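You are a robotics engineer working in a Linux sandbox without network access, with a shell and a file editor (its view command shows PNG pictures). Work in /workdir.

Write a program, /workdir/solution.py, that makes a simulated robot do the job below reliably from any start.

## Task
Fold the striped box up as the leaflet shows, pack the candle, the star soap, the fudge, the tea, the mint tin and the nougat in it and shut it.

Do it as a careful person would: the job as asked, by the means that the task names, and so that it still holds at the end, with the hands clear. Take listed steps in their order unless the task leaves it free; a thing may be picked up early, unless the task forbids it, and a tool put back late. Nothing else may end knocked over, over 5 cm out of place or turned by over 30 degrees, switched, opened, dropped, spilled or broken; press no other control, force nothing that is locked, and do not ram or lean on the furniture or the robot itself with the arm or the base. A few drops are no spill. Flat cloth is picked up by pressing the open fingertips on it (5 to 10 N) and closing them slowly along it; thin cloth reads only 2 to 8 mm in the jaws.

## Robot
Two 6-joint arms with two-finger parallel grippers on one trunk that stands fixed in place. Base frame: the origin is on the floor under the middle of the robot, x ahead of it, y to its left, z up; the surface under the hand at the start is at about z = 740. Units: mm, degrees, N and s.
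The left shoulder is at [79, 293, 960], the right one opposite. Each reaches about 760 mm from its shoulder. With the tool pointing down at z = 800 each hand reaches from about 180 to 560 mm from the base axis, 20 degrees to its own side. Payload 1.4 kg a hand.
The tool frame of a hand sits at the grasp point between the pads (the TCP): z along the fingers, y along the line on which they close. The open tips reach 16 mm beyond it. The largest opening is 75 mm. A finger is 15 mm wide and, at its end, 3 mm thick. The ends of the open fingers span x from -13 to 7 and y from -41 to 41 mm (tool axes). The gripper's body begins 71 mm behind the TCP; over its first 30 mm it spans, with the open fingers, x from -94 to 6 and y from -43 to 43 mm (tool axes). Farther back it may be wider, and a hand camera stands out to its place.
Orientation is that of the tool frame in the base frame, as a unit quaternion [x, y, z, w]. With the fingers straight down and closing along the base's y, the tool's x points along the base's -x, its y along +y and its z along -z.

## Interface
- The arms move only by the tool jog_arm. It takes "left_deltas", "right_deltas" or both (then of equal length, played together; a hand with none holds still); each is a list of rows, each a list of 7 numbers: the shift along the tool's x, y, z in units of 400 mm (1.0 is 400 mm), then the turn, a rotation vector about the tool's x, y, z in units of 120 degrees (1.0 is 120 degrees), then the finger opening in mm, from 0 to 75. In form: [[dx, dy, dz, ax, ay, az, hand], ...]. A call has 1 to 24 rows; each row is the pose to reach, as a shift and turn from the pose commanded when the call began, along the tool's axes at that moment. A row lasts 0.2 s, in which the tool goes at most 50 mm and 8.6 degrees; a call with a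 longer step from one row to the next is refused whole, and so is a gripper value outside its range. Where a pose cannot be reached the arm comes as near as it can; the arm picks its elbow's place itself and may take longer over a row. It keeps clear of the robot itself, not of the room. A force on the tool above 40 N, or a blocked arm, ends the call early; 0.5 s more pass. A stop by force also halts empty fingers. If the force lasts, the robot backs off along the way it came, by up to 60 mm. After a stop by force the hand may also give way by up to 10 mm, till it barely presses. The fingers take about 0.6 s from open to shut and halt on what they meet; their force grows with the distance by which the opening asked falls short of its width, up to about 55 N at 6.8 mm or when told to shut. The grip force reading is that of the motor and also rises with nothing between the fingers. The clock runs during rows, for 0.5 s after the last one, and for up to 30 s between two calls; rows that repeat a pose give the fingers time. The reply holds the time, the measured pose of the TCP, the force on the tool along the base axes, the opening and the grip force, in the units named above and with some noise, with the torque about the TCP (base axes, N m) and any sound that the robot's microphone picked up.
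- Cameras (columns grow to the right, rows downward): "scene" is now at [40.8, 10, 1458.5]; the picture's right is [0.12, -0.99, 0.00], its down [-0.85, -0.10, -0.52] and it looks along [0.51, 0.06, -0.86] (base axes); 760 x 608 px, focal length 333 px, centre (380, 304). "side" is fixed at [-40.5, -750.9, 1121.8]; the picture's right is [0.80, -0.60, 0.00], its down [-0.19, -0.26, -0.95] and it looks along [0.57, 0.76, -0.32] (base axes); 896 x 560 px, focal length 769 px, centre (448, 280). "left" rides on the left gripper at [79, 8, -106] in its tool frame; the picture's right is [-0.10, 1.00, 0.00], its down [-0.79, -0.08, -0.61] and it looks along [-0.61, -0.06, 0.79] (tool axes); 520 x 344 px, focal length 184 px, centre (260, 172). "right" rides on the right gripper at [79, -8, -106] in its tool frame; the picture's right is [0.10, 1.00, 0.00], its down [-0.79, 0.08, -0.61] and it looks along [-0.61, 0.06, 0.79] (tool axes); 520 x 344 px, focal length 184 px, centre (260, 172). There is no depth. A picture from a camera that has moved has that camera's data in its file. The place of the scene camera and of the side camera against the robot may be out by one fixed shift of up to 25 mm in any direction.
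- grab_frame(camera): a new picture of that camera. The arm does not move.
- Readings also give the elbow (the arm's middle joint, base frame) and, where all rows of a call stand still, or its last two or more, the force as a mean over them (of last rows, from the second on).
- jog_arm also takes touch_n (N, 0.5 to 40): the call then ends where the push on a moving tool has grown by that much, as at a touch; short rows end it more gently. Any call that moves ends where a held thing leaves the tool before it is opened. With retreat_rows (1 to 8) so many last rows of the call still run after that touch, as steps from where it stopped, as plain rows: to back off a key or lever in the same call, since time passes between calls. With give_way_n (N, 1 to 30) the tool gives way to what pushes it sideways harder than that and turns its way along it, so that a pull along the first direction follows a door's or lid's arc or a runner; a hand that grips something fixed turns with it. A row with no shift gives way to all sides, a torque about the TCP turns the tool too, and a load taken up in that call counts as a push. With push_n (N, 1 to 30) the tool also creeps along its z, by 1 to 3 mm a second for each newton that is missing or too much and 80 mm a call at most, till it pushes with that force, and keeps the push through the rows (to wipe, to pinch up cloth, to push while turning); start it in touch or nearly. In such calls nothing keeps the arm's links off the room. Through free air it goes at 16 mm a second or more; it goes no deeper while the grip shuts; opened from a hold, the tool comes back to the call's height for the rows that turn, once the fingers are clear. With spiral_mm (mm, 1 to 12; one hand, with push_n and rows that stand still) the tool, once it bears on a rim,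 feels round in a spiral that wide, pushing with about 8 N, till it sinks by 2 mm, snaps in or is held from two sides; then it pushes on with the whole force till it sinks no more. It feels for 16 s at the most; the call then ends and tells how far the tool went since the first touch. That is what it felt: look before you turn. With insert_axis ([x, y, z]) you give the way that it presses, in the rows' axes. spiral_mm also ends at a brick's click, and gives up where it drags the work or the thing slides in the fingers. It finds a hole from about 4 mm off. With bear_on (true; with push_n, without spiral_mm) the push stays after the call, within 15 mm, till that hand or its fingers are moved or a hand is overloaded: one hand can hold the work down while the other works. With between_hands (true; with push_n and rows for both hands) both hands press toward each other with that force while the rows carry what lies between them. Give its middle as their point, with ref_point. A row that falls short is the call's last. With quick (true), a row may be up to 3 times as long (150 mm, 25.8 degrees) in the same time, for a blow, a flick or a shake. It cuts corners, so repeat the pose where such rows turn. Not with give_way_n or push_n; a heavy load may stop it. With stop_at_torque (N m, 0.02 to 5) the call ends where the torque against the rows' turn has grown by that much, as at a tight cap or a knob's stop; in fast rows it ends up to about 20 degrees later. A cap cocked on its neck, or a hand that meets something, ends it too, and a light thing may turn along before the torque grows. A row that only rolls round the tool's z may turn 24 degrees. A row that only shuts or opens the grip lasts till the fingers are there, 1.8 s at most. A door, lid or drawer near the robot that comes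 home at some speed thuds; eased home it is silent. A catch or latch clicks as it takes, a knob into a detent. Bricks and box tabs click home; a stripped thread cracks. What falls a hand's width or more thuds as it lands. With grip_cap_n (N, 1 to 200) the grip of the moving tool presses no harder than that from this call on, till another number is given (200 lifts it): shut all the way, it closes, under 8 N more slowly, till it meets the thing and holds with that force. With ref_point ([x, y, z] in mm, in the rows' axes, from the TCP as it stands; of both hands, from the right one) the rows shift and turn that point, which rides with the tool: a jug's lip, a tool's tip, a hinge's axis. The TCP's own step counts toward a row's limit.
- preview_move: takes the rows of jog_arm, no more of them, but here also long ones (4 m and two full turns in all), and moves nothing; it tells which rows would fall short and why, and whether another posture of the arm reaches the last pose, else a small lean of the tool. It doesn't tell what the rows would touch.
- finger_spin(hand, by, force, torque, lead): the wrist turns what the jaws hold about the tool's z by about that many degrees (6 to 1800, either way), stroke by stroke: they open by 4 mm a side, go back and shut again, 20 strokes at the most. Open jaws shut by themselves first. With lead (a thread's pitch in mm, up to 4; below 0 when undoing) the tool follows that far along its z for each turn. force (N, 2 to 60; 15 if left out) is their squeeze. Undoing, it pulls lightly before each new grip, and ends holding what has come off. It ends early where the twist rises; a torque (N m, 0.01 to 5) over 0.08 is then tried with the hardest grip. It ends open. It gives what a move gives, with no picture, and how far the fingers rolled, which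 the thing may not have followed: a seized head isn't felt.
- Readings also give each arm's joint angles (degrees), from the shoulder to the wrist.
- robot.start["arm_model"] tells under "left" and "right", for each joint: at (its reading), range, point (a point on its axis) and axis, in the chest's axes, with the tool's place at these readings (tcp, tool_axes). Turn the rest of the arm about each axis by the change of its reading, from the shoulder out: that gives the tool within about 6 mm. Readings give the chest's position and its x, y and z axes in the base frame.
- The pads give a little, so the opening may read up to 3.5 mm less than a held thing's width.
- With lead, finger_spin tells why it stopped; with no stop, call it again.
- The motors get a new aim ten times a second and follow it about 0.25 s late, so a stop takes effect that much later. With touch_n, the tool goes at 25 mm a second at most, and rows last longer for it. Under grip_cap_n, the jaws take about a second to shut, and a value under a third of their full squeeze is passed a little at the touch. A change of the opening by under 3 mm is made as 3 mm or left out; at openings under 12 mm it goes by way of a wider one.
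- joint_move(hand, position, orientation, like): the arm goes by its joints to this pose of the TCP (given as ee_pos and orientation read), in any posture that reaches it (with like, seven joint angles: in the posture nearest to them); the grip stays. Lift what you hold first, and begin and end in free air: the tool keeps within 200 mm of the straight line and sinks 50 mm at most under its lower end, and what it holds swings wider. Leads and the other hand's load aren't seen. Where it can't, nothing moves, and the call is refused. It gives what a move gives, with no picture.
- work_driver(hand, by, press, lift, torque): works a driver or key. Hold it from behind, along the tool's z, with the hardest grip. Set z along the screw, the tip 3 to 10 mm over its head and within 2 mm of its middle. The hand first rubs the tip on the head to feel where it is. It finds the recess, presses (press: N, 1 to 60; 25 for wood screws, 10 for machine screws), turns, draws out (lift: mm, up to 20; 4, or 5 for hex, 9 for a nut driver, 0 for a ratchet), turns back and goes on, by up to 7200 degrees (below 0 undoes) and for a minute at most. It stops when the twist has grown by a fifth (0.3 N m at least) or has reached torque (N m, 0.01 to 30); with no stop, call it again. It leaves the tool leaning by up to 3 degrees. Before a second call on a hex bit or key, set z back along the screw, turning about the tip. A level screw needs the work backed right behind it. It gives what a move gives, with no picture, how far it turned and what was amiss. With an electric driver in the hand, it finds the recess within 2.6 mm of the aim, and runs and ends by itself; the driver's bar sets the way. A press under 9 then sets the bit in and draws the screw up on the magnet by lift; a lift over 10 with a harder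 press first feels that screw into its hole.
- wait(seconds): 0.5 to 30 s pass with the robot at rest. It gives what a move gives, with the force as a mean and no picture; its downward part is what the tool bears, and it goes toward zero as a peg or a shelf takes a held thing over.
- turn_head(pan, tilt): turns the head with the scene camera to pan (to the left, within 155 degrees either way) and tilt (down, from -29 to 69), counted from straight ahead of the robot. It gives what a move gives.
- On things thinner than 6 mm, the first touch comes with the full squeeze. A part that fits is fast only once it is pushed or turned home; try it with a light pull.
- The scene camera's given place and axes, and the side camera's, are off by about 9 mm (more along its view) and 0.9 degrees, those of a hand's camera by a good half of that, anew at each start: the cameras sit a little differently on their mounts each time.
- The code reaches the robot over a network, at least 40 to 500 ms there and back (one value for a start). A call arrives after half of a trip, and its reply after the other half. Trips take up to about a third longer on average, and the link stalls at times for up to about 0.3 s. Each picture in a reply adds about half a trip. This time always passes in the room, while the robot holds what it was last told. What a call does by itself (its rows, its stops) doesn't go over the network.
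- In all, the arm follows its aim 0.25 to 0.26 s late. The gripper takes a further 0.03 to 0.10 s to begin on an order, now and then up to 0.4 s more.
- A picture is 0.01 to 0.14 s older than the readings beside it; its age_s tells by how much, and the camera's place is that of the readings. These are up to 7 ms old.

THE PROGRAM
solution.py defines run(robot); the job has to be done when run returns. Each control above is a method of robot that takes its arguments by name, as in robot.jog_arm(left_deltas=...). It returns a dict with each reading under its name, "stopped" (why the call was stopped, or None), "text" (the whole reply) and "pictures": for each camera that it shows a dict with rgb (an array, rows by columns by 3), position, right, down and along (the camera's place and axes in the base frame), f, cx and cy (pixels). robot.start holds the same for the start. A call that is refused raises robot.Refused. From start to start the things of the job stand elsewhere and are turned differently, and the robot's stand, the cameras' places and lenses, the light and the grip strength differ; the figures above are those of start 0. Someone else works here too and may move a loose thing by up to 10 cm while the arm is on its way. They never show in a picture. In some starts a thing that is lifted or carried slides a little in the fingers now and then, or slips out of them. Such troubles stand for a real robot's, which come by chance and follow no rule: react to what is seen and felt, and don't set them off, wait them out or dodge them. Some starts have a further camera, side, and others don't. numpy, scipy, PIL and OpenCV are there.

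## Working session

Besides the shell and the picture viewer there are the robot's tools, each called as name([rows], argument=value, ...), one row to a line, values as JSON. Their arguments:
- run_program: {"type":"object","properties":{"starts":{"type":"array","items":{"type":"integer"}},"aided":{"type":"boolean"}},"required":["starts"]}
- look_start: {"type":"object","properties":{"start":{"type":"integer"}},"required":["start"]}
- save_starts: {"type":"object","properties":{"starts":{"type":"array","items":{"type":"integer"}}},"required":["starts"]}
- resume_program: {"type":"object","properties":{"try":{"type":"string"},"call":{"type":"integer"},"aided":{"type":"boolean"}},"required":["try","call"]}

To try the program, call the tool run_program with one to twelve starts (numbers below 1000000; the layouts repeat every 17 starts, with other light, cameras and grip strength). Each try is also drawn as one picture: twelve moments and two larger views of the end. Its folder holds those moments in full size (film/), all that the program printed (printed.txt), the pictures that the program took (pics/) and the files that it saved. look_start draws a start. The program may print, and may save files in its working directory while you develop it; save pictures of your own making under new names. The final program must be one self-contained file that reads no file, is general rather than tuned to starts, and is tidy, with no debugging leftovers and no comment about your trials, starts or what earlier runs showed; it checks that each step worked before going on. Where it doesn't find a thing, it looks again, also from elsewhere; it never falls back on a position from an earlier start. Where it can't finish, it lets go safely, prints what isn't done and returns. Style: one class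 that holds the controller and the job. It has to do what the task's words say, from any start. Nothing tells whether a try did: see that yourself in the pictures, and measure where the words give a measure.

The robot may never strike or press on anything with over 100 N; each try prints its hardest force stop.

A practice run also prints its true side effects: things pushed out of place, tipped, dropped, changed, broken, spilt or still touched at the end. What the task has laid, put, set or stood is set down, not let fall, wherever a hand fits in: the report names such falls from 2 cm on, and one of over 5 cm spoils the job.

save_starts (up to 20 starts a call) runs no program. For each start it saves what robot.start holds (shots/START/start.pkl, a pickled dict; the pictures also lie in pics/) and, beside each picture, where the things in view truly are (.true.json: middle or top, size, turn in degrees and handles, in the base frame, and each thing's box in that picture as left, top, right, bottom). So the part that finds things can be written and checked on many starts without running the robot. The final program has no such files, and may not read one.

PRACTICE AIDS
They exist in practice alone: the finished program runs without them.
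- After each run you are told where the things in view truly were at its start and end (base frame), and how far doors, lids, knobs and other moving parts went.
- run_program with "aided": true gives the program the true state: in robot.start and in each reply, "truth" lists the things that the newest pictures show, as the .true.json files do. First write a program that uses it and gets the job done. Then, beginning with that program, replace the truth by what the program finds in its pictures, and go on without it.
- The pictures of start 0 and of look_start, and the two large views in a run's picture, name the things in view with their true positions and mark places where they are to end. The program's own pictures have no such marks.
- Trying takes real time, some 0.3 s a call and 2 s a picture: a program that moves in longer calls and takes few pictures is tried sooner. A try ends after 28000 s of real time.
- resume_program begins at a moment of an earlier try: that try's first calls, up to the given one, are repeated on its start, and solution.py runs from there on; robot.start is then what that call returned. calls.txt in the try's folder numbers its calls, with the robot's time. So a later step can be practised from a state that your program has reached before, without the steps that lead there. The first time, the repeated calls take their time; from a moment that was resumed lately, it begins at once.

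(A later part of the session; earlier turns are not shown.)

View /workdir/v/a.png

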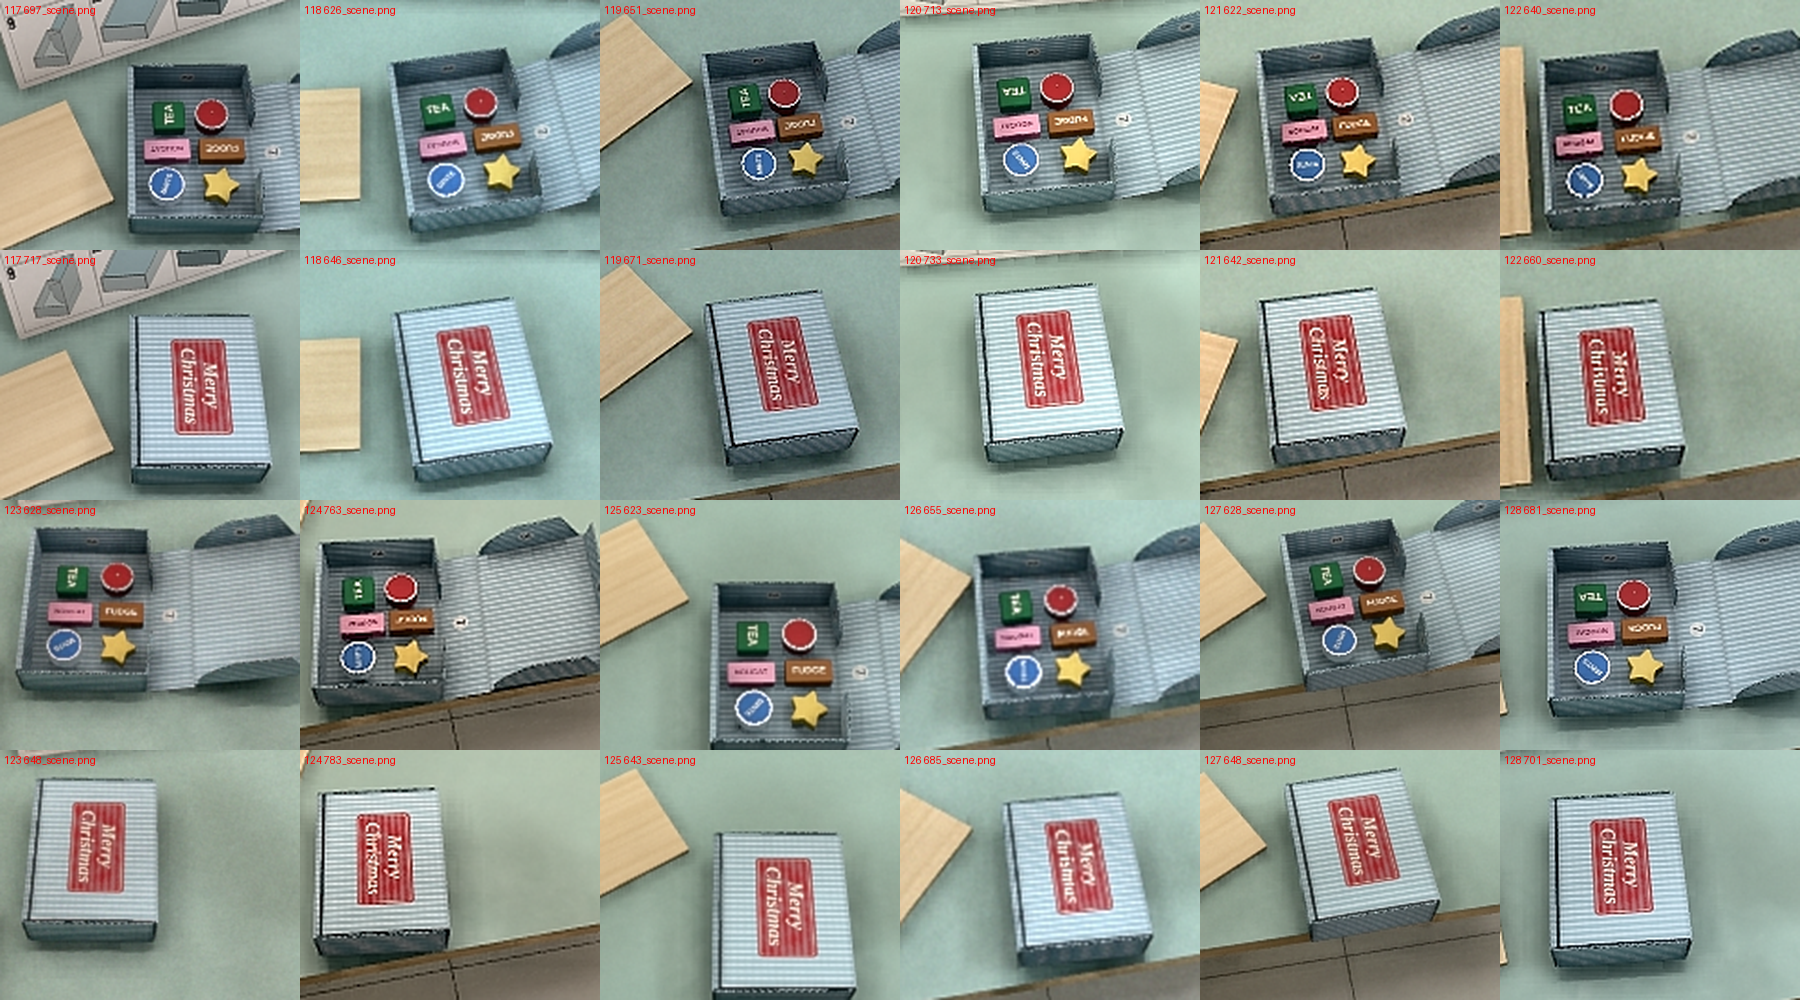

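View /workdir/v/b.png

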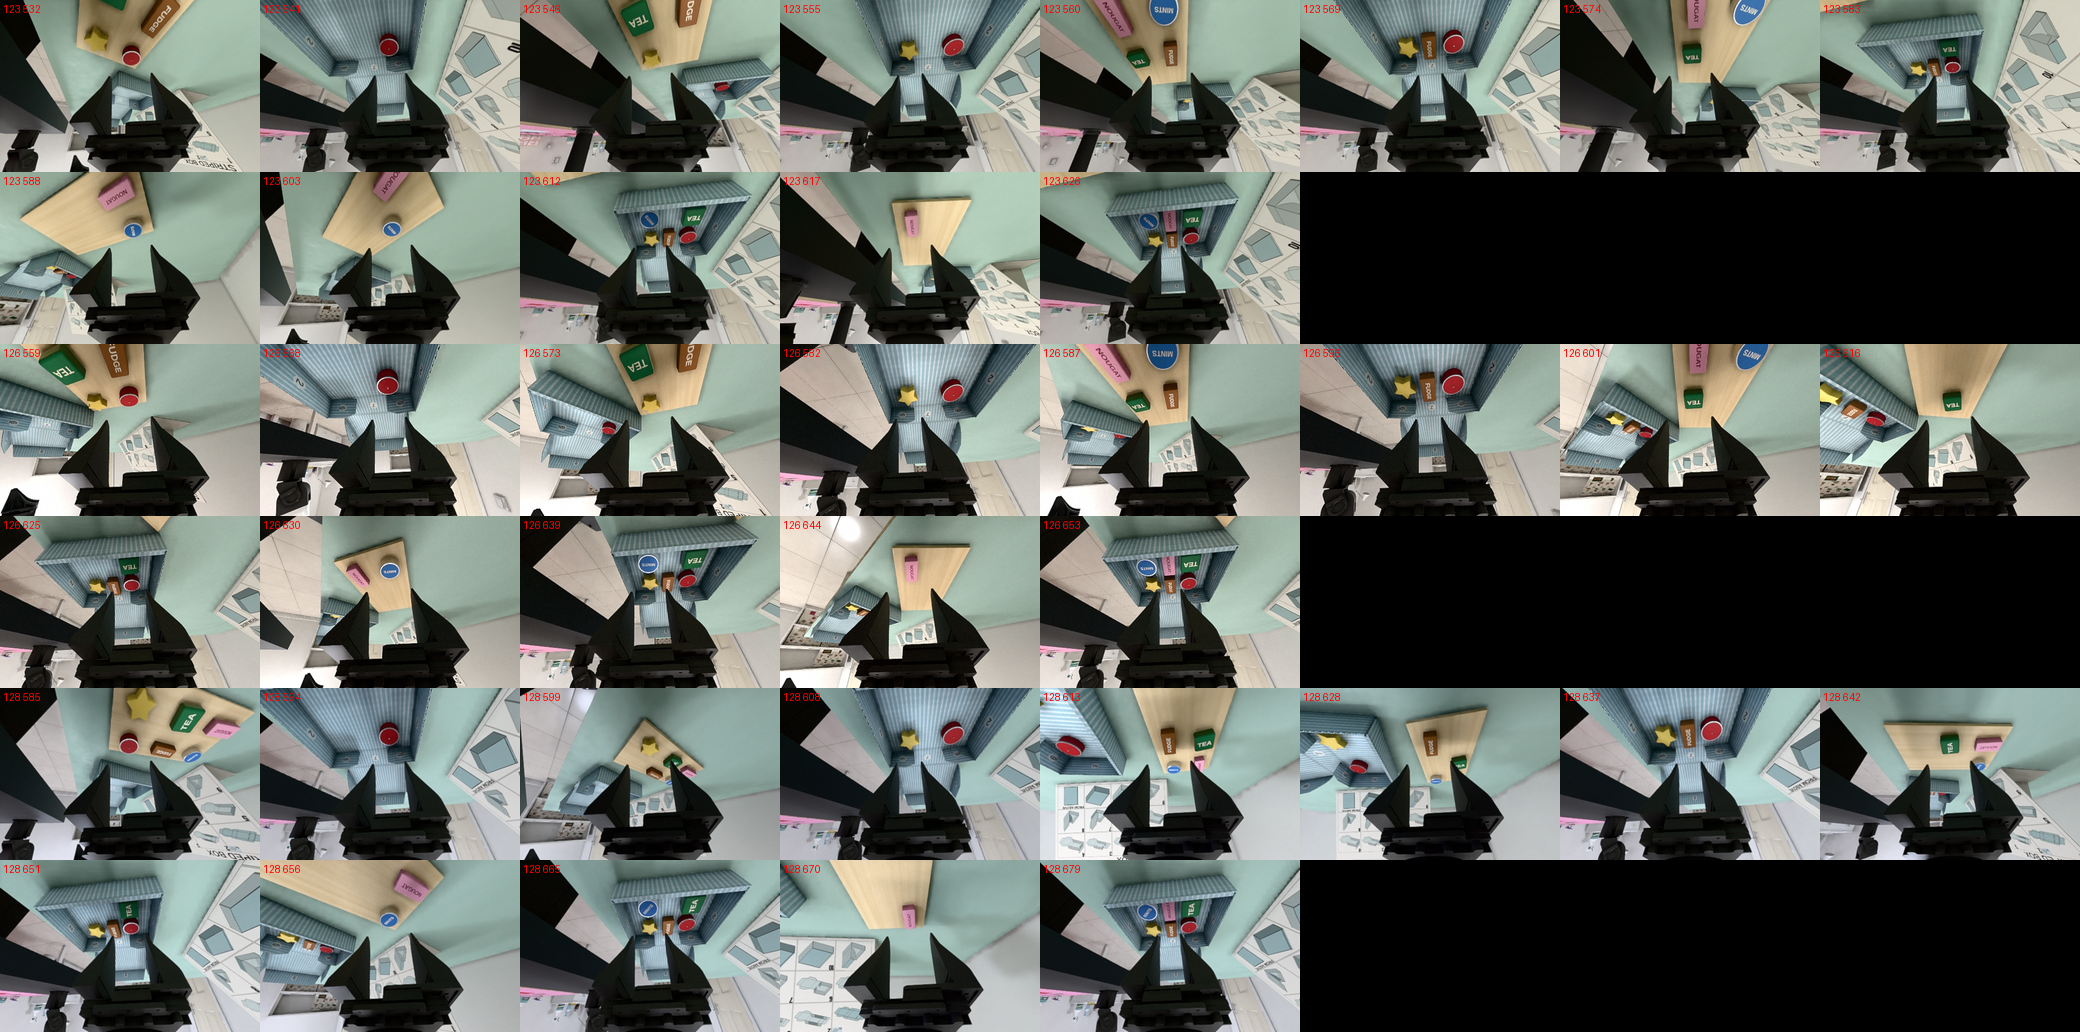

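run_program(starts=[129,130,131,132,133,134,136,147,149,142,138,144])

```text
start 129: the program ran to its end; ended at 1226 s after 617 calls; force stops 0; side effects: none; picture: runs/096_start129/film.png
truly, at the start (base frame, mm): striped box middle [390.0, -81.0, 741.0], turned -157.0 degrees; candle middle [294.0, 248.0, 760.0], turned 37.0 degrees; striped box inside top [391.0, -82.0, 742.0], turned -157.0 degrees; star soap middle [352.0, 289.0, 758.0], turned 24.0 degrees; fudge middle [338.0, 182.0, 760.0], turned 120.0 degrees; tea middle [396.0, 220.0, 760.0], turned 39.0 degrees; mint tin middle [381.0, 115.0, 760.0], turned 21.0 degrees; nougat middle [440.0, 153.0, 760.0], turned 127.0 degrees; striped box right front ear middle [245.0, -39.0, 741.0], turned to -0.0 degrees (shut 90.0, open 0.0); striped box front wall middle [352.0, 7.0, 741.0], turned to -0.1 degrees (shut 90.0, open 0.0); striped box wall top middle [341.0, 33.0, 741.0], turned to 0.0 degrees (shut 90.0, open 0.0); striped box inner wall middle [330.0, 59.0, 741.0], turned to 0.0 degrees (shut 90.0, open 0.0); striped box right side middle [283.0, -127.0, 741.0], turned to -0.0 degrees (shut 90.0, open 0.0); treats board middle [367.0, 200.0, 746.0], turned 33.0 degrees; striped box left front ear middle [459.0, 54.0, 741.0], turned to -0.0 degrees (shut 90.0, open 0.0); striped box right back ear middle [321.0, -214.0, 741.0], turned to -0.0 degrees (shut 90.0, open 0.0)
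truly, at the end (base frame, mm): striped box middle [416.0, -33.0, 741.0], turned 180.0 degrees; candle middle [455.0, -61.0, 752.0], turned -4.0 degrees; striped box inside top [416.0, -34.0, 742.0], turned 180.0 degrees; star soap middle [372.0, -62.0, 751.0], turned -36.0 degrees; fudge middle [414.0, -67.0, 751.0], turned 90.0 degrees; tea middle [457.0, -9.0, 752.0], turned 0.0 degrees; mint tin middle [371.0, -6.0, 751.0], turned -9.0 degrees; nougat middle [414.0, -7.0, 751.0], turned 91.0 degrees; treats board middle [367.0, 201.0, 744.0], turned 33.0 degrees; striped box right front ear middle [354.0, 35.0, 767.0], turned to 89.6 degrees (shut 90.0, open 0.0); striped box wall top middle [416.0, 35.0, 793.0], turned to 86.6 degrees (shut 90.0, open 0.0); striped box front wall middle [416.0, 37.0, 767.0], turned to 89.5 degrees (shut 90.0, open 0.0); striped box inner wall middle [416.0, 32.0, 768.0], turned to 92.6 degrees (shut 90.0, open 0.0); striped box lid flap middle [416.0, 30.0, 765.0], turned to 87.7 degrees (shut 90.0, open 0.0); striped box left front ear middle [478.0, 34.0, 767.0], turned to 89.6 degrees (shut 90.0, open 0.0); striped box right lid wing middle [328.0, -33.0, 770.0], turned to 89.4 degrees (shut 90.0, open 0.0)
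truly, parts that move: striped box right front ear turns from 90 (shut) to 0 (open) degrees: -0 at the start, -20.9 to 152.6 on the way, 89.6 at the end; striped box front wall turns from 90 (shut) to 0 (open) degrees: -0.1 at the start, -1.8 to 90.6 on the way, 89.5 at the end; striped box wall top turns from 90 (shut) to 0 (open) degrees: 0 at the start, -0.6 to 91.3 on the way, 86.6 at the end; striped box inner wall turns from 90 (shut) to 0 (open) degrees: 0 at the start, -0.1 to 126.3 on the way, 92.6 at the end; striped box right side turns from 90 (shut) to 0 (open) degrees: -0 at the start, -0 to 150 on the way, 89.3 at the end; striped box left front ear turns from 90 (shut) to 0 (open) degrees: -0 at the start, -8.6 to 152.9 on the way, 89.6 at the end; striped box right back ear turns from 90 (shut) to 0 (open) degrees: -0 at the start, -21.2 to 152 on the way, 89.6 at the end; striped box right lid wing turns from 90 (shut) to 0 (open) degrees: -0 at the start, -0.2 to 159.2 on the way, 89.4 at the end
Next: prepare the work
Next: raise the sides
Next: set the sides upright
Next: bend the inner wall
Next: fold the near front ear
Next: fold the far front ear
Next: raise the front wall
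Next: roll and lock the inner wall
Next: fold the far back ear
Next: fold the near back ear
Next: raise the back wall
Next: crease the near wing
Next: crease the far wing
Next: crease the flap
Next: set the box down
Next: pack the candle
Next: pack the star soap
Next: pack the fudge
Next: pack the tea
Next: pack the mint tin
Next: pack the nougat
Next: check that all is packed
Next: shut the lid
Next: take the hands away
The box is folded, packed and shut.

start 130: the program ran to its end; ended at 1298 s after 635 calls; force stops 2, the hardest at 40 N; side effects: none; picture: runs/096_start130/film.png
truly, at the start (base frame, mm): striped box middle [440.0, -150.0, 741.0], turned -149.0 degrees; candle middle [499.0, 144.0, 759.0], turned -100.0 degrees; striped box inside top [441.0, -151.0, 742.0], turned -149.0 degrees; star soap middle [484.0, 75.0, 758.0], turned -113.0 degrees; fudge middle [422.0, 163.0, 758.0], turned -17.0 degrees; tea middle [404.0, 96.0, 759.0], turned -98.0 degrees; mint tin middle [344.0, 183.0, 758.0], turned -116.0 degrees; nougat middle [327.0, 116.0, 758.0], turned -10.0 degrees; treats board middle [413.0, 130.0, 744.0], turned -104.0 degrees; striped box right front ear middle [291.0, -126.0, 741.0], turned to -0.0 degrees (shut 90.0, open 0.0); striped box inner wall middle [363.0, -19.0, 741.0], turned to -0.0 degrees (shut 90.0, open 0.0); striped box wall top middle [377.0, -43.0, 741.0], turned to -0.0 degrees (shut 90.0, open 0.0); striped box front wall middle [392.0, -68.0, 741.0], turned to -0.0 degrees (shut 90.0, open 0.0); striped box right side middle [339.0, -210.0, 741.0], turned to -0.0 degrees (shut 90.0, open 0.0); striped box left front ear middle [492.0, -8.0, 741.0], turned to -0.0 degrees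 (shut 90.0, open 0.0); striped box right back ear middle [388.0, -291.0, 741.0], turned to 0.0 degrees (shut 90.0, open 0.0)
truly, at the end (base frame, mm): striped box middle [402.0, -64.0, 741.0], turned 175.0 degrees; candle middle [442.0, -95.0, 752.0], turned -149.0 degrees; striped box inside top [402.0, -65.0, 742.0], turned 175.0 degrees; star soap middle [349.0, -92.0, 751.0], turned 172.0 degrees; fudge middle [397.0, -98.0, 751.0], turned -95.0 degrees; tea middle [445.0, -43.0, 752.0], turned -96.0 degrees; mint tin middle [361.0, -34.0, 751.0], turned -164.0 degrees; nougat middle [405.0, -32.0, 751.0], turned -94.0 degrees; treats board middle [413.0, 129.0, 744.0], turned -104.0 degrees; striped box right front ear middle [346.0, 8.0, 767.0], turned to 89.6 degrees (shut 90.0, open 0.0); striped box wall top middle [408.0, 3.0, 793.0], turned to 91.9 degrees (shut 90.0, open 0.0); striped box front wall middle [408.0, 5.0, 767.0], turned to 89.5 degrees (shut 90.0, open 0.0); striped box inner wall middle [407.0, 0.0, 767.0], turned to 87.3 degrees (shut 90.0, open 0.0); striped box lid flap middle [407.0, -2.0, 765.0], turned to 87.2 degrees (shut 90.0, open 0.0); striped box right side middle [311.0, -56.0, 767.0], turned to 89.4 degrees (shut 90.0, open 0.0); striped box right lid wing middle [314.0, -58.0, 770.0], turned to 90.1 degrees (shut 90.0, open 0.0)
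truly, parts that move: striped box right front ear turns from 90 (shut) to 0 (open) degrees: -0 at the start, -13 to 152.6 on the way, 89.6 at the end; striped box inner wall turns from 90 (shut) to 0 (open) degrees: -0 at the start, -0.1 to 127.7 on the way, 87.3 at the end; striped box wall top turns from 90 (shut) to 0 (open) degrees: -0 at the start, -1.6 to 96.8 on the way, 91.9 at the end; striped box front wall turns from 90 (shut) to 0 (open) degrees: -0 at the start, -0.5 to 90.5 on the way, 89.5 at the end; striped box right side turns from 90 (shut) to 0 (open) degrees: -0 at the start, -0 to 147 on the way, 89.4 at the end; striped box left front ear turns from 90 (shut) to 0 (open) degrees: -0 at the start, -9.3 to 153.1 on the way, 89.6 at the end; striped box right back ear turns from 90 (shut) to 0 (open) degrees: 0 at the start, -13.3 to 153 on the way, 89.6 at the end; striped box right lid wing turns from 90 (shut) to 0 (open) degrees: 0 at the start, -0.6 to 159.6 on the way, 90.1 at the end
Next: prepare the work
Next: raise the sides
Next: set the sides upright
Next: bend the inner wall
Next: fold the near front ear
Next: fold the far front ear
Next: raise the front wall
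Next: roll and lock the inner wall
Next: fold the far back ear
Next: fold the near back ear
Next: raise the back wall
Next: crease the near wing
Next: crease the far wing
Next: crease the flap
Next: set the box down
Next: pack the candle
Next: pack the star soap
Next: pack the fudge
Next: pack the tea
Next: pack the mint tin
Next: pack the nougat
Next: check that all is packed
Next: shut the lid
Next: take the hands away
The box is folded, packed and shut.

start 131: the program ran to its end; ended at 1269 s after 615 calls; force stops 0; side effects: none; picture: runs/096_start131/film.png
truly, at the start (base frame, mm): striped box middle [349.0, -191.0, 741.0], turned 172.0 degrees; candle middle [415.0, 218.0, 759.0], turned 26.0 degrees; striped box inside top [349.0, -192.0, 742.0], turned 172.0 degrees; star soap middle [479.0, 246.0, 758.0], turned 13.0 degrees; fudge middle [444.0, 144.0, 758.0], turned 109.0 degrees; tea middle [510.0, 170.0, 759.0], turned 28.0 degrees; mint tin middle [474.0, 70.0, 758.0], turned 10.0 degrees; nougat middle [539.0, 96.0, 758.0], turned 116.0 degrees; striped box right front ear middle [248.0, -78.0, 741.0], turned to -0.0 degrees (shut 90.0, open 0.0); striped box wall top middle [367.0, -68.0, 741.0], turned to -0.0 degrees (shut 90.0, open 0.0); striped box front wall middle [363.0, -96.0, 741.0], turned to -0.0 degrees (shut 90.0, open 0.0); striped box inner wall middle [371.0, -40.0, 741.0], turned to -0.0 degrees (shut 90.0, open 0.0); striped box right side middle [233.0, -173.0, 741.0], turned to -0.0 degrees (shut 90.0, open 0.0); treats board middle [477.0, 157.0, 744.0], turned 22.0 degrees; striped box right back ear middle [220.0, -268.0, 741.0], turned to 0.0 degrees (shut 90.0, open 0.0); striped box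 left front ear middle [479.0, -112.0, 741.0], turned to -0.0 degrees (shut 90.0, open 0.0)
truly, at the end (base frame, mm): striped box middle [383.0, -77.0, 741.0], turned 180.0 degrees; candle middle [423.0, -103.0, 752.0], turned -32.0 degrees; striped box inside top [383.0, -78.0, 742.0], turned 180.0 degrees; star soap middle [339.0, -107.0, 751.0], turned -36.0 degrees; fudge middle [381.0, -113.0, 751.0], turned 89.0 degrees; tea middle [424.0, -56.0, 752.0], turned -1.0 degrees; mint tin middle [339.0, -51.0, 751.0], turned -18.0 degrees; nougat middle [380.0, -52.0, 751.0], turned 90.0 degrees; treats board middle [477.0, 157.0, 744.0], turned 22.0 degrees; striped box wall top middle [383.0, -9.0, 793.0], turned to 87.4 degrees (shut 90.0, open 0.0); striped box right front ear middle [321.0, -9.0, 767.0], turned to 89.6 degrees (shut 90.0, open 0.0); striped box front wall middle [383.0, -7.0, 767.0], turned to 89.5 degrees (shut 90.0, open 0.0); striped box inner wall middle [383.0, -12.0, 768.0], turned to 91.8 degrees (shut 90.0, open 0.0); striped box lid flap middle [383.0, -15.0, 766.0], turned to 87.4 degrees (shut 90.0, open 0.0); striped box left front ear middle [445.0, -10.0, 767.0], turned to 89.6 degrees (shut 90.0, open 0.0); striped box right lid wing middle [295.0, -78.0, 770.0], turned to 88.9 degrees (shut 90.0, open 0.0)
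truly, parts that move: striped box right front ear turns from 90 (shut) to 0 (open) degrees: -0 at the start, -8.7 to 153.1 on the way, 89.6 at the end; striped box wall top turns from 90 (shut) to 0 (open) degrees: -0 at the start, -1 to 91.9 on the way, 87.4 at the end; striped box front wall turns from 90 (shut) to 0 (open) degrees: -0 at the start, -3.8 to 90.5 on the way, 89.5 at the end; striped box inner wall turns from 90 (shut) to 0 (open) degrees: -0 at the start, -0.2 to 125.9 on the way, 91.8 at the end; striped box right side turns from 90 (shut) to 0 (open) degrees: -0 at the start, -0 to 144.9 on the way, 89.4 at the end; striped box right back ear turns from 90 (shut) to 0 (open) degrees: 0 at the start, -9 to 151.8 on the way, 89.6 at the end; striped box left front ear turns from 90 (shut) to 0 (open) degrees: -0 at the start, -13.4 to 152.8 on the way, 89.6 at the end; striped box back wall turns from 90 (shut) to 0 (open) degrees: -0 at the start, -1.5 to 90.5 on the way, 89.4 at the end
Next: prepare the work
Next: raise the sides
Next: set the sides upright
Next: bend the inner wall
Next: fold the near front ear
Next: fold the far front ear
Next: raise the front wall
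Next: roll and lock the inner wall
Next: fold the far back ear
Next: fold the near back ear
Next: raise the back wall
Next: crease the near wing
Next: crease the far wing
Next: crease the flap
Next: set the box down
Next: pack the candle
Next: pack the star soap
Next: pack the fudge
Next: pack the tea
Next: pack the mint tin
Next: pack the nougat
Next: check that all is packed
Next: shut the lid
Next: take the hands away
The box is folded, packed and shut.

start 132: the program ran to its end; ended at 1436 s after 710 calls; force stops 0; side effects: none; picture: runs/096_start132/film.png
truly, at the start (base frame, mm): striped box middle [333.0, -111.0, 741.0], turned 169.0 degrees; candle middle [284.0, 350.0, 759.0], turned -17.0 degrees; striped box inside top [333.0, -112.0, 742.0], turned 169.0 degrees; star soap middle [351.0, 327.0, 758.0], turned -30.0 degrees; fudge middle [256.0, 275.0, 758.0], turned 66.0 degrees; tea middle [321.0, 250.0, 759.0], turned -15.0 degrees; mint tin middle [227.0, 200.0, 758.0], turned -33.0 degrees; nougat middle [292.0, 175.0, 758.0], turned 73.0 degrees; striped box right front ear middle [238.0, 7.0, 741.0], turned to -0.0 degrees (shut 90.0, open 0.0); striped box wall top middle [358.0, 11.0, 741.0], turned to -0.0 degrees (shut 90.0, open 0.0); striped box front wall middle [352.0, -17.0, 741.0], turned to -0.0 degrees (shut 90.0, open 0.0); striped box inner wall middle [363.0, 38.0, 741.0], turned to -0.0 degrees (shut 90.0, open 0.0); striped box right side middle [218.0, -88.0, 741.0], turned to -0.0 degrees (shut 90.0, open 0.0); treats board middle [288.0, 263.0, 744.0], turned -21.0 degrees; striped box left front ear middle [467.0, -40.0, 741.0], turned to -0.0 degrees (shut 90.0, open 0.0); striped box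 right back ear middle [200.0, -181.0, 741.0], turned to 0.0 degrees (shut 90.0, open 0.0)
truly, at the end (base frame, mm): striped box middle [399.0, -22.0, 741.0], turned 171.0 degrees; candle middle [434.0, -58.0, 752.0], turned -87.0 degrees; striped box inside top [399.0, -23.0, 742.0], turned 171.0 degrees; star soap middle [348.0, -50.0, 751.0], turned -120.0 degrees; fudge middle [390.0, -56.0, 751.0], turned -100.0 degrees; tea middle [443.0, -3.0, 752.0], turned -98.0 degrees; mint tin middle [356.0, 14.0, 762.0], turned -98.0 degrees; nougat middle [401.0, 4.0, 751.0], turned 81.0 degrees; treats board middle [271.0, 254.0, 744.0], turned -23.0 degrees; striped box right front ear middle [348.0, 54.0, 767.0], turned to 89.6 degrees (shut 90.0, open 0.0); striped box wall top middle [409.0, 45.0, 793.0], turned to 89.5 degrees (shut 90.0, open 0.0); striped box front wall middle [409.0, 47.0, 767.0], turned to 89.5 degrees (shut 90.0, open 0.0); striped box inner wall middle [409.0, 42.0, 767.0], turned to 89.7 degrees (shut 90.0, open 0.0); striped box lid flap middle [408.0, 39.0, 769.0], turned to 86.8 degrees (shut 90.0, open 0.0); striped box right lid wing middle [312.0, -11.0, 772.0], turned to 88.9 degrees (shut 90.0, open 0.0); striped box right side middle [309.0, -8.0, 767.0], turned to 89.5 degrees (shut 90.0, open 0.0)
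truly, parts that move: striped box right front ear turns from 90 (shut) to 0 (open) degrees: -0 at the start, -9.1 to 152 on the way, 89.6 at the end; striped box wall top turns from 90 (shut) to 0 (open) degrees: -0 at the start, -0.5 to 94.2 on the way, 89.5 at the end; striped box front wall turns from 90 (shut) to 0 (open) degrees: -0 at the start, -2.2 to 90.5 on the way, 89.5 at the end; striped box inner wall turns from 90 (shut) to 0 (open) degrees: -0 at the start, -0.1 to 126.1 on the way, 89.7 at the end; striped box right side turns from 90 (shut) to 0 (open) degrees: -0 at the start, -0 to 145.1 on the way, 89.5 at the end; striped box left front ear turns from 90 (shut) to 0 (open) degrees: -0 at the start, -8.1 to 152.7 on the way, 89.6 at the end; striped box right back ear turns from 90 (shut) to 0 (open) degrees: 0 at the start, -9.4 to 152.9 on the way, 89.5 at the end; striped box lid flap turns from 90 (shut) to 0 (open) degrees: 0 at the start, -20.3 to 135.8 on the way, 86.8 at the end
Next: prepare the work
Next: raise the sides
Next: set the sides upright
Next: bend the inner wall
Next: fold the near front ear
Next: fold the far front ear
Next: raise the front wall
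Next: roll and lock the inner wall
Next: fold the far back ear
Next: fold the near back ear
Next: raise the back wall
Next: crease the near wing
Next: crease the far wing
Next: crease the flap
Next: set the box down
Next: pack the candle
Trouble: the candle isn't between the fingers
Next: pack the star soap
Next: pack the fudge
Next: pack the tea
Next: pack the mint tin
Trouble: stopped in row 4 (left hand): the held thing left the tool; the commanded pose is now the measured one
Trouble: stopped in row 4 (left hand): the held thing left the tool; the commanded pose is now the measured one
Next: pack the nougat
Next: check that all is packed
Next: shut the lid
Next: take the hands away
The box is folded, packed and shut.

start 133: the program ran to its end; ended at 995 s after 545 calls; force stops 6, the hardest at 44 N; side effects: none; picture: runs/096_start133/film.png
truly, at the start (base frame, mm): striped box middle [359.0, -146.0, 741.0], turned 141.0 degrees; candle middle [316.0, 202.0, 760.0], turned 43.0 degrees; striped box inside top [358.0, -147.0, 742.0], turned 141.0 degrees; star soap middle [369.0, 248.0, 758.0], turned 30.0 degrees; fudge middle [367.0, 140.0, 760.0], turned 126.0 degrees; tea middle [421.0, 185.0, 760.0], turned 45.0 degrees; mint tin middle [418.0, 79.0, 760.0], turned 27.0 degrees; nougat middle [472.0, 123.0, 759.0], turned 133.0 degrees; striped box right side middle [267.0, -73.0, 741.0], turned to 0.0 degrees (shut 90.0, open 0.0); striped box right front ear middle [328.0, 2.0, 741.0], turned to -0.0 degrees (shut 90.0, open 0.0); striped box front wall middle [418.0, -72.0, 741.0], turned to 0.0 degrees (shut 90.0, open 0.0); striped box wall top middle [436.0, -50.0, 741.0], turned to -0.1 degrees (shut 90.0,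 open 0.0); striped box right back ear middle [208.0, -147.0, 741.0], turned to 0.0 degrees (shut 90.0, open 0.0); striped box inner wall middle [454.0, -28.0, 741.0], turned to -0.0 degrees (shut 90.0, open 0.0); treats board middle [394.0, 162.0, 746.0], turned 39.0 degrees; striped box back wall middle [299.0, -221.0, 741.0], turned to 0.0 degrees (shut 90.0, open 0.0)
truly, at the end (base frame, mm): striped box middle [382.0, -187.0, 741.0], turned -176.0 degrees; candle middle [316.0, 202.0, 759.0], turned 43.0 degrees; striped box inside top [382.0, -188.0, 742.0], turned -176.0 degrees; star soap middle [369.0, 248.0, 758.0], turned 30.0 degrees; fudge middle [367.0, 141.0, 758.0], turned 126.0 degrees; tea middle [421.0, 185.0, 759.0], turned 45.0 degrees; mint tin middle [417.0, 79.0, 758.0], turned 27.0 degrees; nougat middle [471.0, 123.0, 758.0], turned 133.0 degrees; striped box right lid wing middle [289.0, -385.0, 741.0], turned to 0.1 degrees (shut 90.0, open 0.0); striped box lid flap middle [402.0, -462.0, 741.0], turned to 0.0 degrees (shut 90.0, open 0.0); treats board middle [394.0, 163.0, 744.0], turned 39.0 degrees; striped box right back ear middle [295.0, -288.0, 766.0], turned to -0.5 degrees (shut 90.0, open 0.0); striped box lid middle [396.0, -374.0, 741.0], turned to 0.0 degrees (shut 90.0, open 0.0); striped box back wall middle [389.0, -282.0, 741.0], turned to 0.0 degrees (shut 90.0, open 0.0); striped box left lid wing middle [503.0, -370.0, 741.0], turned to 0.1 degrees (shut 90.0, open 0.0); striped box right side middle [288.0, -193.0, 767.0], turned to 82.6 degrees (shut 90.0, open 0.0)
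truly, parts that move: striped box right side turns from 90 (shut) to 0 (open) degrees: 0 at the start, 0 to 145.1 on the way, 82.6 at the end; striped box right front ear turns from 90 (shut) to 0 (open) degrees: -0 at the start, -9.1 to 152.7 on the way, 84.5 at the end; striped box front wall turns from 90 (shut) to 0 (open) degrees: 0 at the start, -0.5 to 90.5 on the way, 50.5 at the end; striped box wall top turns from 90 (shut) to 0 (open) degrees: -0.1 at the start, -1.3 to 41.7 on the way, 19.1 at the end; striped box right back ear turns from 90 (shut) to 0 (open) degrees: 0 at the start, -9.4 to 0.5 on the way, -0.5 at the end; striped box inner wall turns from 90 (shut) to 0 (open) degrees: -0 at the start, -0.1 to 121.7 on the way, 68.8 at the end; striped box back wall turns from 90 (shut) to 0 (open) degrees: 0 at the start, -1.7 to 0.4 on the way, 0 at the end; striped box left side turns from 90 (shut) to 0 (open) degrees: -0 at the start, -0 to 147 on the way, 84.6 at the end
Next: prepare the work
Next: raise the sides
Next: set the sides upright
Next: bend the inner wall
Next: fold the near front ear
Next: fold the far front ear
Next: raise the front wall
Next: roll and lock the inner wall
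Trouble: the inner wall didn't come over the ears
Trouble: stopped in row 1 (left hand): the force on the tool passed its limit at 44 N (the readings are from after the stop); the commanded pose is now the measured one
Trouble: stopped in row 1 (left hand): the force on the tool passed its limit at 42 N (the readings are from after the stop); the commanded pose is now the measured one
Trouble: stopped in row 1 (left hand): the force on the tool passed its limit at 42 N (the readings are from after the stop); the commanded pose is now the measured one
Trouble: stopped in row 1 (left hand): the force on the tool passed its limit at 43 N (the readings are from after the stop); the commanded pose is now the measured one
Trouble: stopped in row 1 (left hand): the force on the tool passed its limit at 42 N (the readings are from after the stop); the commanded pose is now the measured one
Trouble: stopped in row 1 (left hand): the force on the tool passed its limit at 41 N (the readings are from after the stop); the commanded pose is now the measured one
Not done: roll and lock the inner wall, fold the far back ear, fold the near back ear, raise the back wall, crease the near wing, crease the far wing, crease the flap, set the box down, pack the candle, pack the star soap, pack the fudge, pack the tea, pack the mint tin, pack the nougat, check that all is packed, shut the lid, take the hands away

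start 134: the program ran to its end; ended at 1559 s after 677 calls; force stops 0; side effects: none; picture: runs/096_start134/film.png
truly, at the start (base frame, mm): striped box middle [266.0, -249.0, 741.0], turned 173.0 degrees; candle middle [290.0, 169.0, 759.0], turned 19.0 degrees; striped box inside top [266.0, -250.0, 742.0], turned 173.0 degrees; star soap middle [358.0, 190.0, 758.0], turned 6.0 degrees; fudge middle [311.0, 92.0, 758.0], turned 102.0 degrees; tea middle [379.0, 110.0, 759.0], turned 21.0 degrees; mint tin middle [332.0, 15.0, 758.0], turned 3.0 degrees; nougat middle [400.0, 33.0, 758.0], turned 109.0 degrees; striped box inner wall middle [284.0, -98.0, 741.0], turned to -0.0 degrees (shut 90.0, open 0.0); striped box wall top middle [281.0, -126.0, 741.0], turned to -0.0 degrees (shut 90.0, open 0.0); striped box front wall middle [278.0, -154.0, 741.0], turned to -0.0 degrees (shut 90.0, open 0.0); striped box left front ear middle [394.0, -167.0, 741.0], turned to -0.0 degrees (shut 90.0, open 0.0); treats board middle [345.0, 101.0, 744.0], turned 15.0 degrees; striped box right front ear middle [162.0, -139.0, 741.0], turned to -0.0 degrees (shut 90.0, open 0.0); striped box left side middle [382.0, -263.0, 741.0], turned to -0.0 degrees (shut 90.0, open 0.0); striped box right side middle [150.0, -234.0, 741.0], turned to -0.0 degrees (shut 90.0, open 0.0)
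truly, at the end (base frame, mm): striped box middle [355.0, -132.0, 741.0], turned 175.0 degrees; candle middle [396.0, -163.0, 752.0], turned -9.0 degrees; striped box inside top [355.0, -133.0, 742.0], turned 175.0 degrees; star soap middle [309.0, -156.0, 751.0], turned -42.0 degrees; fudge middle [351.0, -165.0, 751.0], turned 84.0 degrees; tea middle [400.0, -112.0, 752.0], turned -5.0 degrees; mint tin middle [315.0, -103.0, 751.0], turned -18.0 degrees; nougat middle [357.0, -105.0, 751.0], turned 85.0 degrees; treats board middle [345.0, 101.0, 744.0], turned 15.0 degrees; striped box wall top middle [361.0, -64.0, 793.0], turned to 87.0 degrees (shut 90.0, open 0.0); striped box right front ear middle [300.0, -59.0, 767.0], turned to 89.6 degrees (shut 90.0, open 0.0); striped box right back ear middle [285.0, -193.0, 767.0], turned to 89.5 degrees (shut 90.0, open 0.0); striped box back wall middle [348.0, -202.0, 767.0], turned to 87.6 degrees (shut 90.0, open 0.0); striped box front wall middle [362.0, -62.0, 767.0], turned to 89.5 degrees (shut 90.0, open 0.0); striped box lid flap middle [361.0, -71.0, 773.0], turned to 88.4 degrees (shut 90.0, open 0.0); striped box inner wall middle [361.0, -67.0, 768.0], turned to 92.1 degrees (shut 90.0, open 0.0)
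truly, parts that move: striped box inner wall turns from 90 (shut) to 0 (open) degrees: -0 at the start, -0.7 to 127.6 on the way, 92.1 at the end; striped box wall top turns from 90 (shut) to 0 (open) degrees: -0 at the start, -0.1 to 92.3 on the way, 87 at the end; striped box front wall turns from 90 (shut) to 0 (open) degrees: -0 at the start, -0.3 to 90.5 on the way, 89.5 at the end; striped box left front ear turns from 90 (shut) to 0 (open) degrees: -0 at the start, -9.4 to 152.7 on the way, 89.6 at the end; striped box right front ear turns from 90 (shut) to 0 (open) degrees: -0 at the start, -9.6 to 153.3 on the way, 89.6 at the end; striped box left side turns from 90 (shut) to 0 (open) degrees: -0 at the start, -0 to 145.3 on the way, 89.4 at the end; striped box right side turns from 90 (shut) to 0 (open) degrees: -0 at the start, -0 to 145.1 on the way, 89.5 at the end; striped box lid flap turns from 90 (shut) to 0 (open) degrees: 0 at the start, -14.5 to 136.5 on the way, 88.4 at the end
Next: prepare the work
Next: raise the sides
Next: set the sides upright
Next: bend the inner wall
Next: fold the near front ear
Next: fold the far front ear
Next: raise the front wall
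Next: roll and lock the inner wall
Next: fold the far back ear
Next: fold the near back ear
Next: raise the back wall
Next: crease the near wing
Next: crease the far wing
Next: crease the flap
Next: set the box down
Next: pack the candle
Next: pack the star soap
Next: pack the fudge
Next: pack the tea
Next: pack the mint tin
Next: pack the nougat
Next: check that all is packed
Next: shut the lid
Next: take the hands away
The box is folded, packed and shut.

start 136: the program ran to its end; ended at 1372 s after 645 calls; force stops 0; side effects: none; picture: runs/096_start136/film.png
truly, at the start (base frame, mm): striped box middle [513.0, -133.0, 741.0], turned 169.0 degrees; candle middle [398.0, 155.0, 760.0], turned 40.0 degrees; striped box inside top [513.0, -134.0, 742.0], turned 169.0 degrees; star soap middle [454.0, 198.0, 758.0], turned 27.0 degrees; fudge middle [445.0, 90.0, 760.0], turned 123.0 degrees; tea middle [502.0, 131.0, 760.0], turned 42.0 degrees; mint tin middle [491.0, 26.0, 760.0], turned 24.0 degrees; nougat middle [548.0, 66.0, 760.0], turned 130.0 degrees; striped box right side middle [398.0, -111.0, 741.0], turned to 0.0 degrees (shut 90.0, open 0.0); striped box right front ear middle [417.0, -16.0, 741.0], turned to -0.0 degrees (shut 90.0, open 0.0); striped box right back ear middle [381.0, -204.0, 741.0], turned to 0.0 degrees (shut 90.0, open 0.0); treats board middle [473.0, 111.0, 746.0], turned 36.0 degrees; striped box front wall middle [532.0, -39.0, 741.0], turned to -0.0 degrees (shut 90.0, open 0.0); striped box wall top middle [537.0, -11.0, 741.0], turned to -0.0 degrees (shut 90.0, open 0.0); striped box back wall middle [495.0, -227.0, 741.0], turned to 0.0 degrees (shut 90.0, open 0.0); striped box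 right lid wing middle [371.0, -301.0, 741.0], turned to 0.0 degrees (shut 90.0, open 0.0)
truly, at the end (base frame, mm): striped box middle [399.0, -109.0, 741.0], turned 172.0 degrees; candle middle [437.0, -139.0, 752.0], turned -8.0 degrees; striped box inside top [399.0, -111.0, 742.0], turned 172.0 degrees; star soap middle [346.0, -129.0, 751.0], turned -52.0 degrees; fudge middle [392.0, -142.0, 751.0], turned 82.0 degrees; tea middle [442.0, -89.0, 752.0], turned -8.0 degrees; mint tin middle [359.0, -78.0, 751.0], turned -10.0 degrees; nougat middle [402.0, -85.0, 751.0], turned 83.0 degrees; treats board middle [467.0, 109.0, 744.0], turned 33.0 degrees; striped box right front ear middle [347.0, -34.0, 767.0], turned to 89.6 degrees (shut 90.0, open 0.0); striped box wall top middle [409.0, -42.0, 793.0], turned to 91.6 degrees (shut 90.0, open 0.0); striped box front wall middle [409.0, -40.0, 767.0], turned to 89.5 degrees (shut 90.0, open 0.0); striped box inner wall middle [408.0, -45.0, 767.0], turned to 87.6 degrees (shut 90.0, open 0.0); striped box lid flap middle [408.0, -48.0, 765.0], turned to 87.8 degrees (shut 90.0, open 0.0); striped box left front ear middle [470.0, -51.0, 767.0], turned to 89.6 degrees (shut 90.0, open 0.0); striped box right back ear middle [326.0, -167.0, 767.0], turned to 89.8 degrees (shut 90.0, open 0.0)
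truly, parts that move: striped box right side turns from 90 (shut) to 0 (open) degrees: 0 at the start, 0 to 146.4 on the way, 89.4 at the end; striped box right front ear turns from 90 (shut) to 0 (open) degrees: -0 at the start, -11.7 to 152.7 on the way, 89.6 at the end; striped box right back ear turns from 90 (shut) to 0 (open) degrees: 0 at the start, -12 to 151.3 on the way, 89.8 at the end; striped box front wall turns from 90 (shut) to 0 (open) degrees: -0 at the start, -2.4 to 90.6 on the way, 89.5 at the end; striped box wall top turns from 90 (shut) to 0 (open) degrees: -0 at the start, -0.9 to 96.8 on the way, 91.6 at the end; striped box back wall turns from 90 (shut) to 0 (open) degrees: 0 at the start, -0.4 to 90.5 on the way, 90.2 at the end; striped box right lid wing turns from 90 (shut) to 0 (open) degrees: 0 at the start, -0.4 to 160.5 on the way, 90.7 at the end; striped box lid flap turns from 90 (shut) to 0 (open) degrees: -0 at the start, -9.1 to 136.2 on the way, 87.8 at the end
Next: prepare the work
Next: raise the sides
Next: set the sides upright
Next: bend the inner wall
Next: fold the near front ear
Next: fold the far front ear
Next: raise the front wall
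Next: roll and lock the inner wall
Trouble: the inner wall didn't come over the ears
Next: fold the far back ear
Next: fold the near back ear
Next: raise the back wall
Next: crease the near wing
Next: crease the far wing
Next: crease the flap
Next: set the box down
Next: pack the candle
Next: pack the star soap
Next: pack the fudge
Next: pack the tea
Next: pack the mint tin
Next: pack the nougat
Next: check that all is packed
Next: shut the lid
Next: take the hands away
The box is folded, packed and shut.

start 147: the program ran to its end; ended at 1331 s after 613 calls; force stops 0; side effects: none; picture: runs/096_start147/film.png
truly, at the start (base frame, mm): striped box middle [440.0, -150.0, 741.0], turned -149.0 degrees; candle middle [499.0, 144.0, 759.0], turned -100.0 degrees; striped box inside top [441.0, -151.0, 742.0], turned -149.0 degrees; star soap middle [484.0, 75.0, 758.0], turned -113.0 degrees; fudge middle [422.0, 163.0, 758.0], turned -17.0 degrees; tea middle [404.0, 96.0, 759.0], turned -98.0 degrees; mint tin middle [344.0, 183.0, 758.0], turned -116.0 degrees; nougat middle [327.0, 116.0, 758.0], turned -10.0 degrees; treats board middle [413.0, 130.0, 744.0], turned -104.0 degrees; striped box right front ear middle [291.0, -126.0, 741.0], turned to -0.0 degrees (shut 90.0, open 0.0); striped box inner wall middle [363.0, -19.0, 741.0], turned to -0.0 degrees (shut 90.0, open 0.0); striped box wall top middle [377.0, -43.0, 741.0], turned to -0.0 degrees (shut 90.0, open 0.0); striped box front wall middle [392.0, -68.0, 741.0], turned to -0.0 degrees (shut 90.0, open 0.0); striped box right side middle [339.0, -210.0, 741.0], turned to -0.0 degrees (shut 90.0, open 0.0); striped box left front ear middle [492.0, -8.0, 741.0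], turned to -0.0 degrees (shut 90.0, open 0.0); striped box right back ear middle [388.0, -291.0, 741.0], turned to 0.0 degrees (shut 90.0, open 0.0)
truly, at the end (base frame, mm): striped box middle [396.0, -60.0, 741.0], turned 173.0 degrees; candle middle [434.0, -94.0, 752.0], turned -148.0 degrees; striped box inside top [396.0, -61.0, 742.0], turned 173.0 degrees; star soap middle [341.0, -87.0, 751.0], turned 172.0 degrees; fudge middle [391.0, -95.0, 751.0], turned -96.0 degrees; tea middle [440.0, -39.0, 752.0], turned -96.0 degrees; mint tin middle [355.0, -27.0, 751.0], turned -166.0 degrees; nougat middle [398.0, -29.0, 751.0], turned -96.0 degrees; treats board middle [413.0, 130.0, 744.0], turned -104.0 degrees; striped box right front ear middle [343.0, 15.0, 767.0], turned to 89.6 degrees (shut 90.0, open 0.0); striped box wall top middle [404.0, 7.0, 793.0], turned to 91.8 degrees (shut 90.0, open 0.0); striped box front wall middle [404.0, 10.0, 767.0], turned to 89.5 degrees (shut 90.0, open 0.0); striped box lid flap middle [403.0, 1.0, 771.0], turned to 87.7 degrees (shut 90.0, open 0.0); striped box inner wall middle [404.0, 4.0, 767.0], turned to 87.4 degrees (shut 90.0, open 0.0); striped box right lid wing middle [309.0, -51.0, 773.0], turned to 90.3 degrees (shut 90.0, open 0.0); striped box right side middle [305.0, -48.0, 767.0], turned to 89.4 degrees (shut 90.0, open 0.0)
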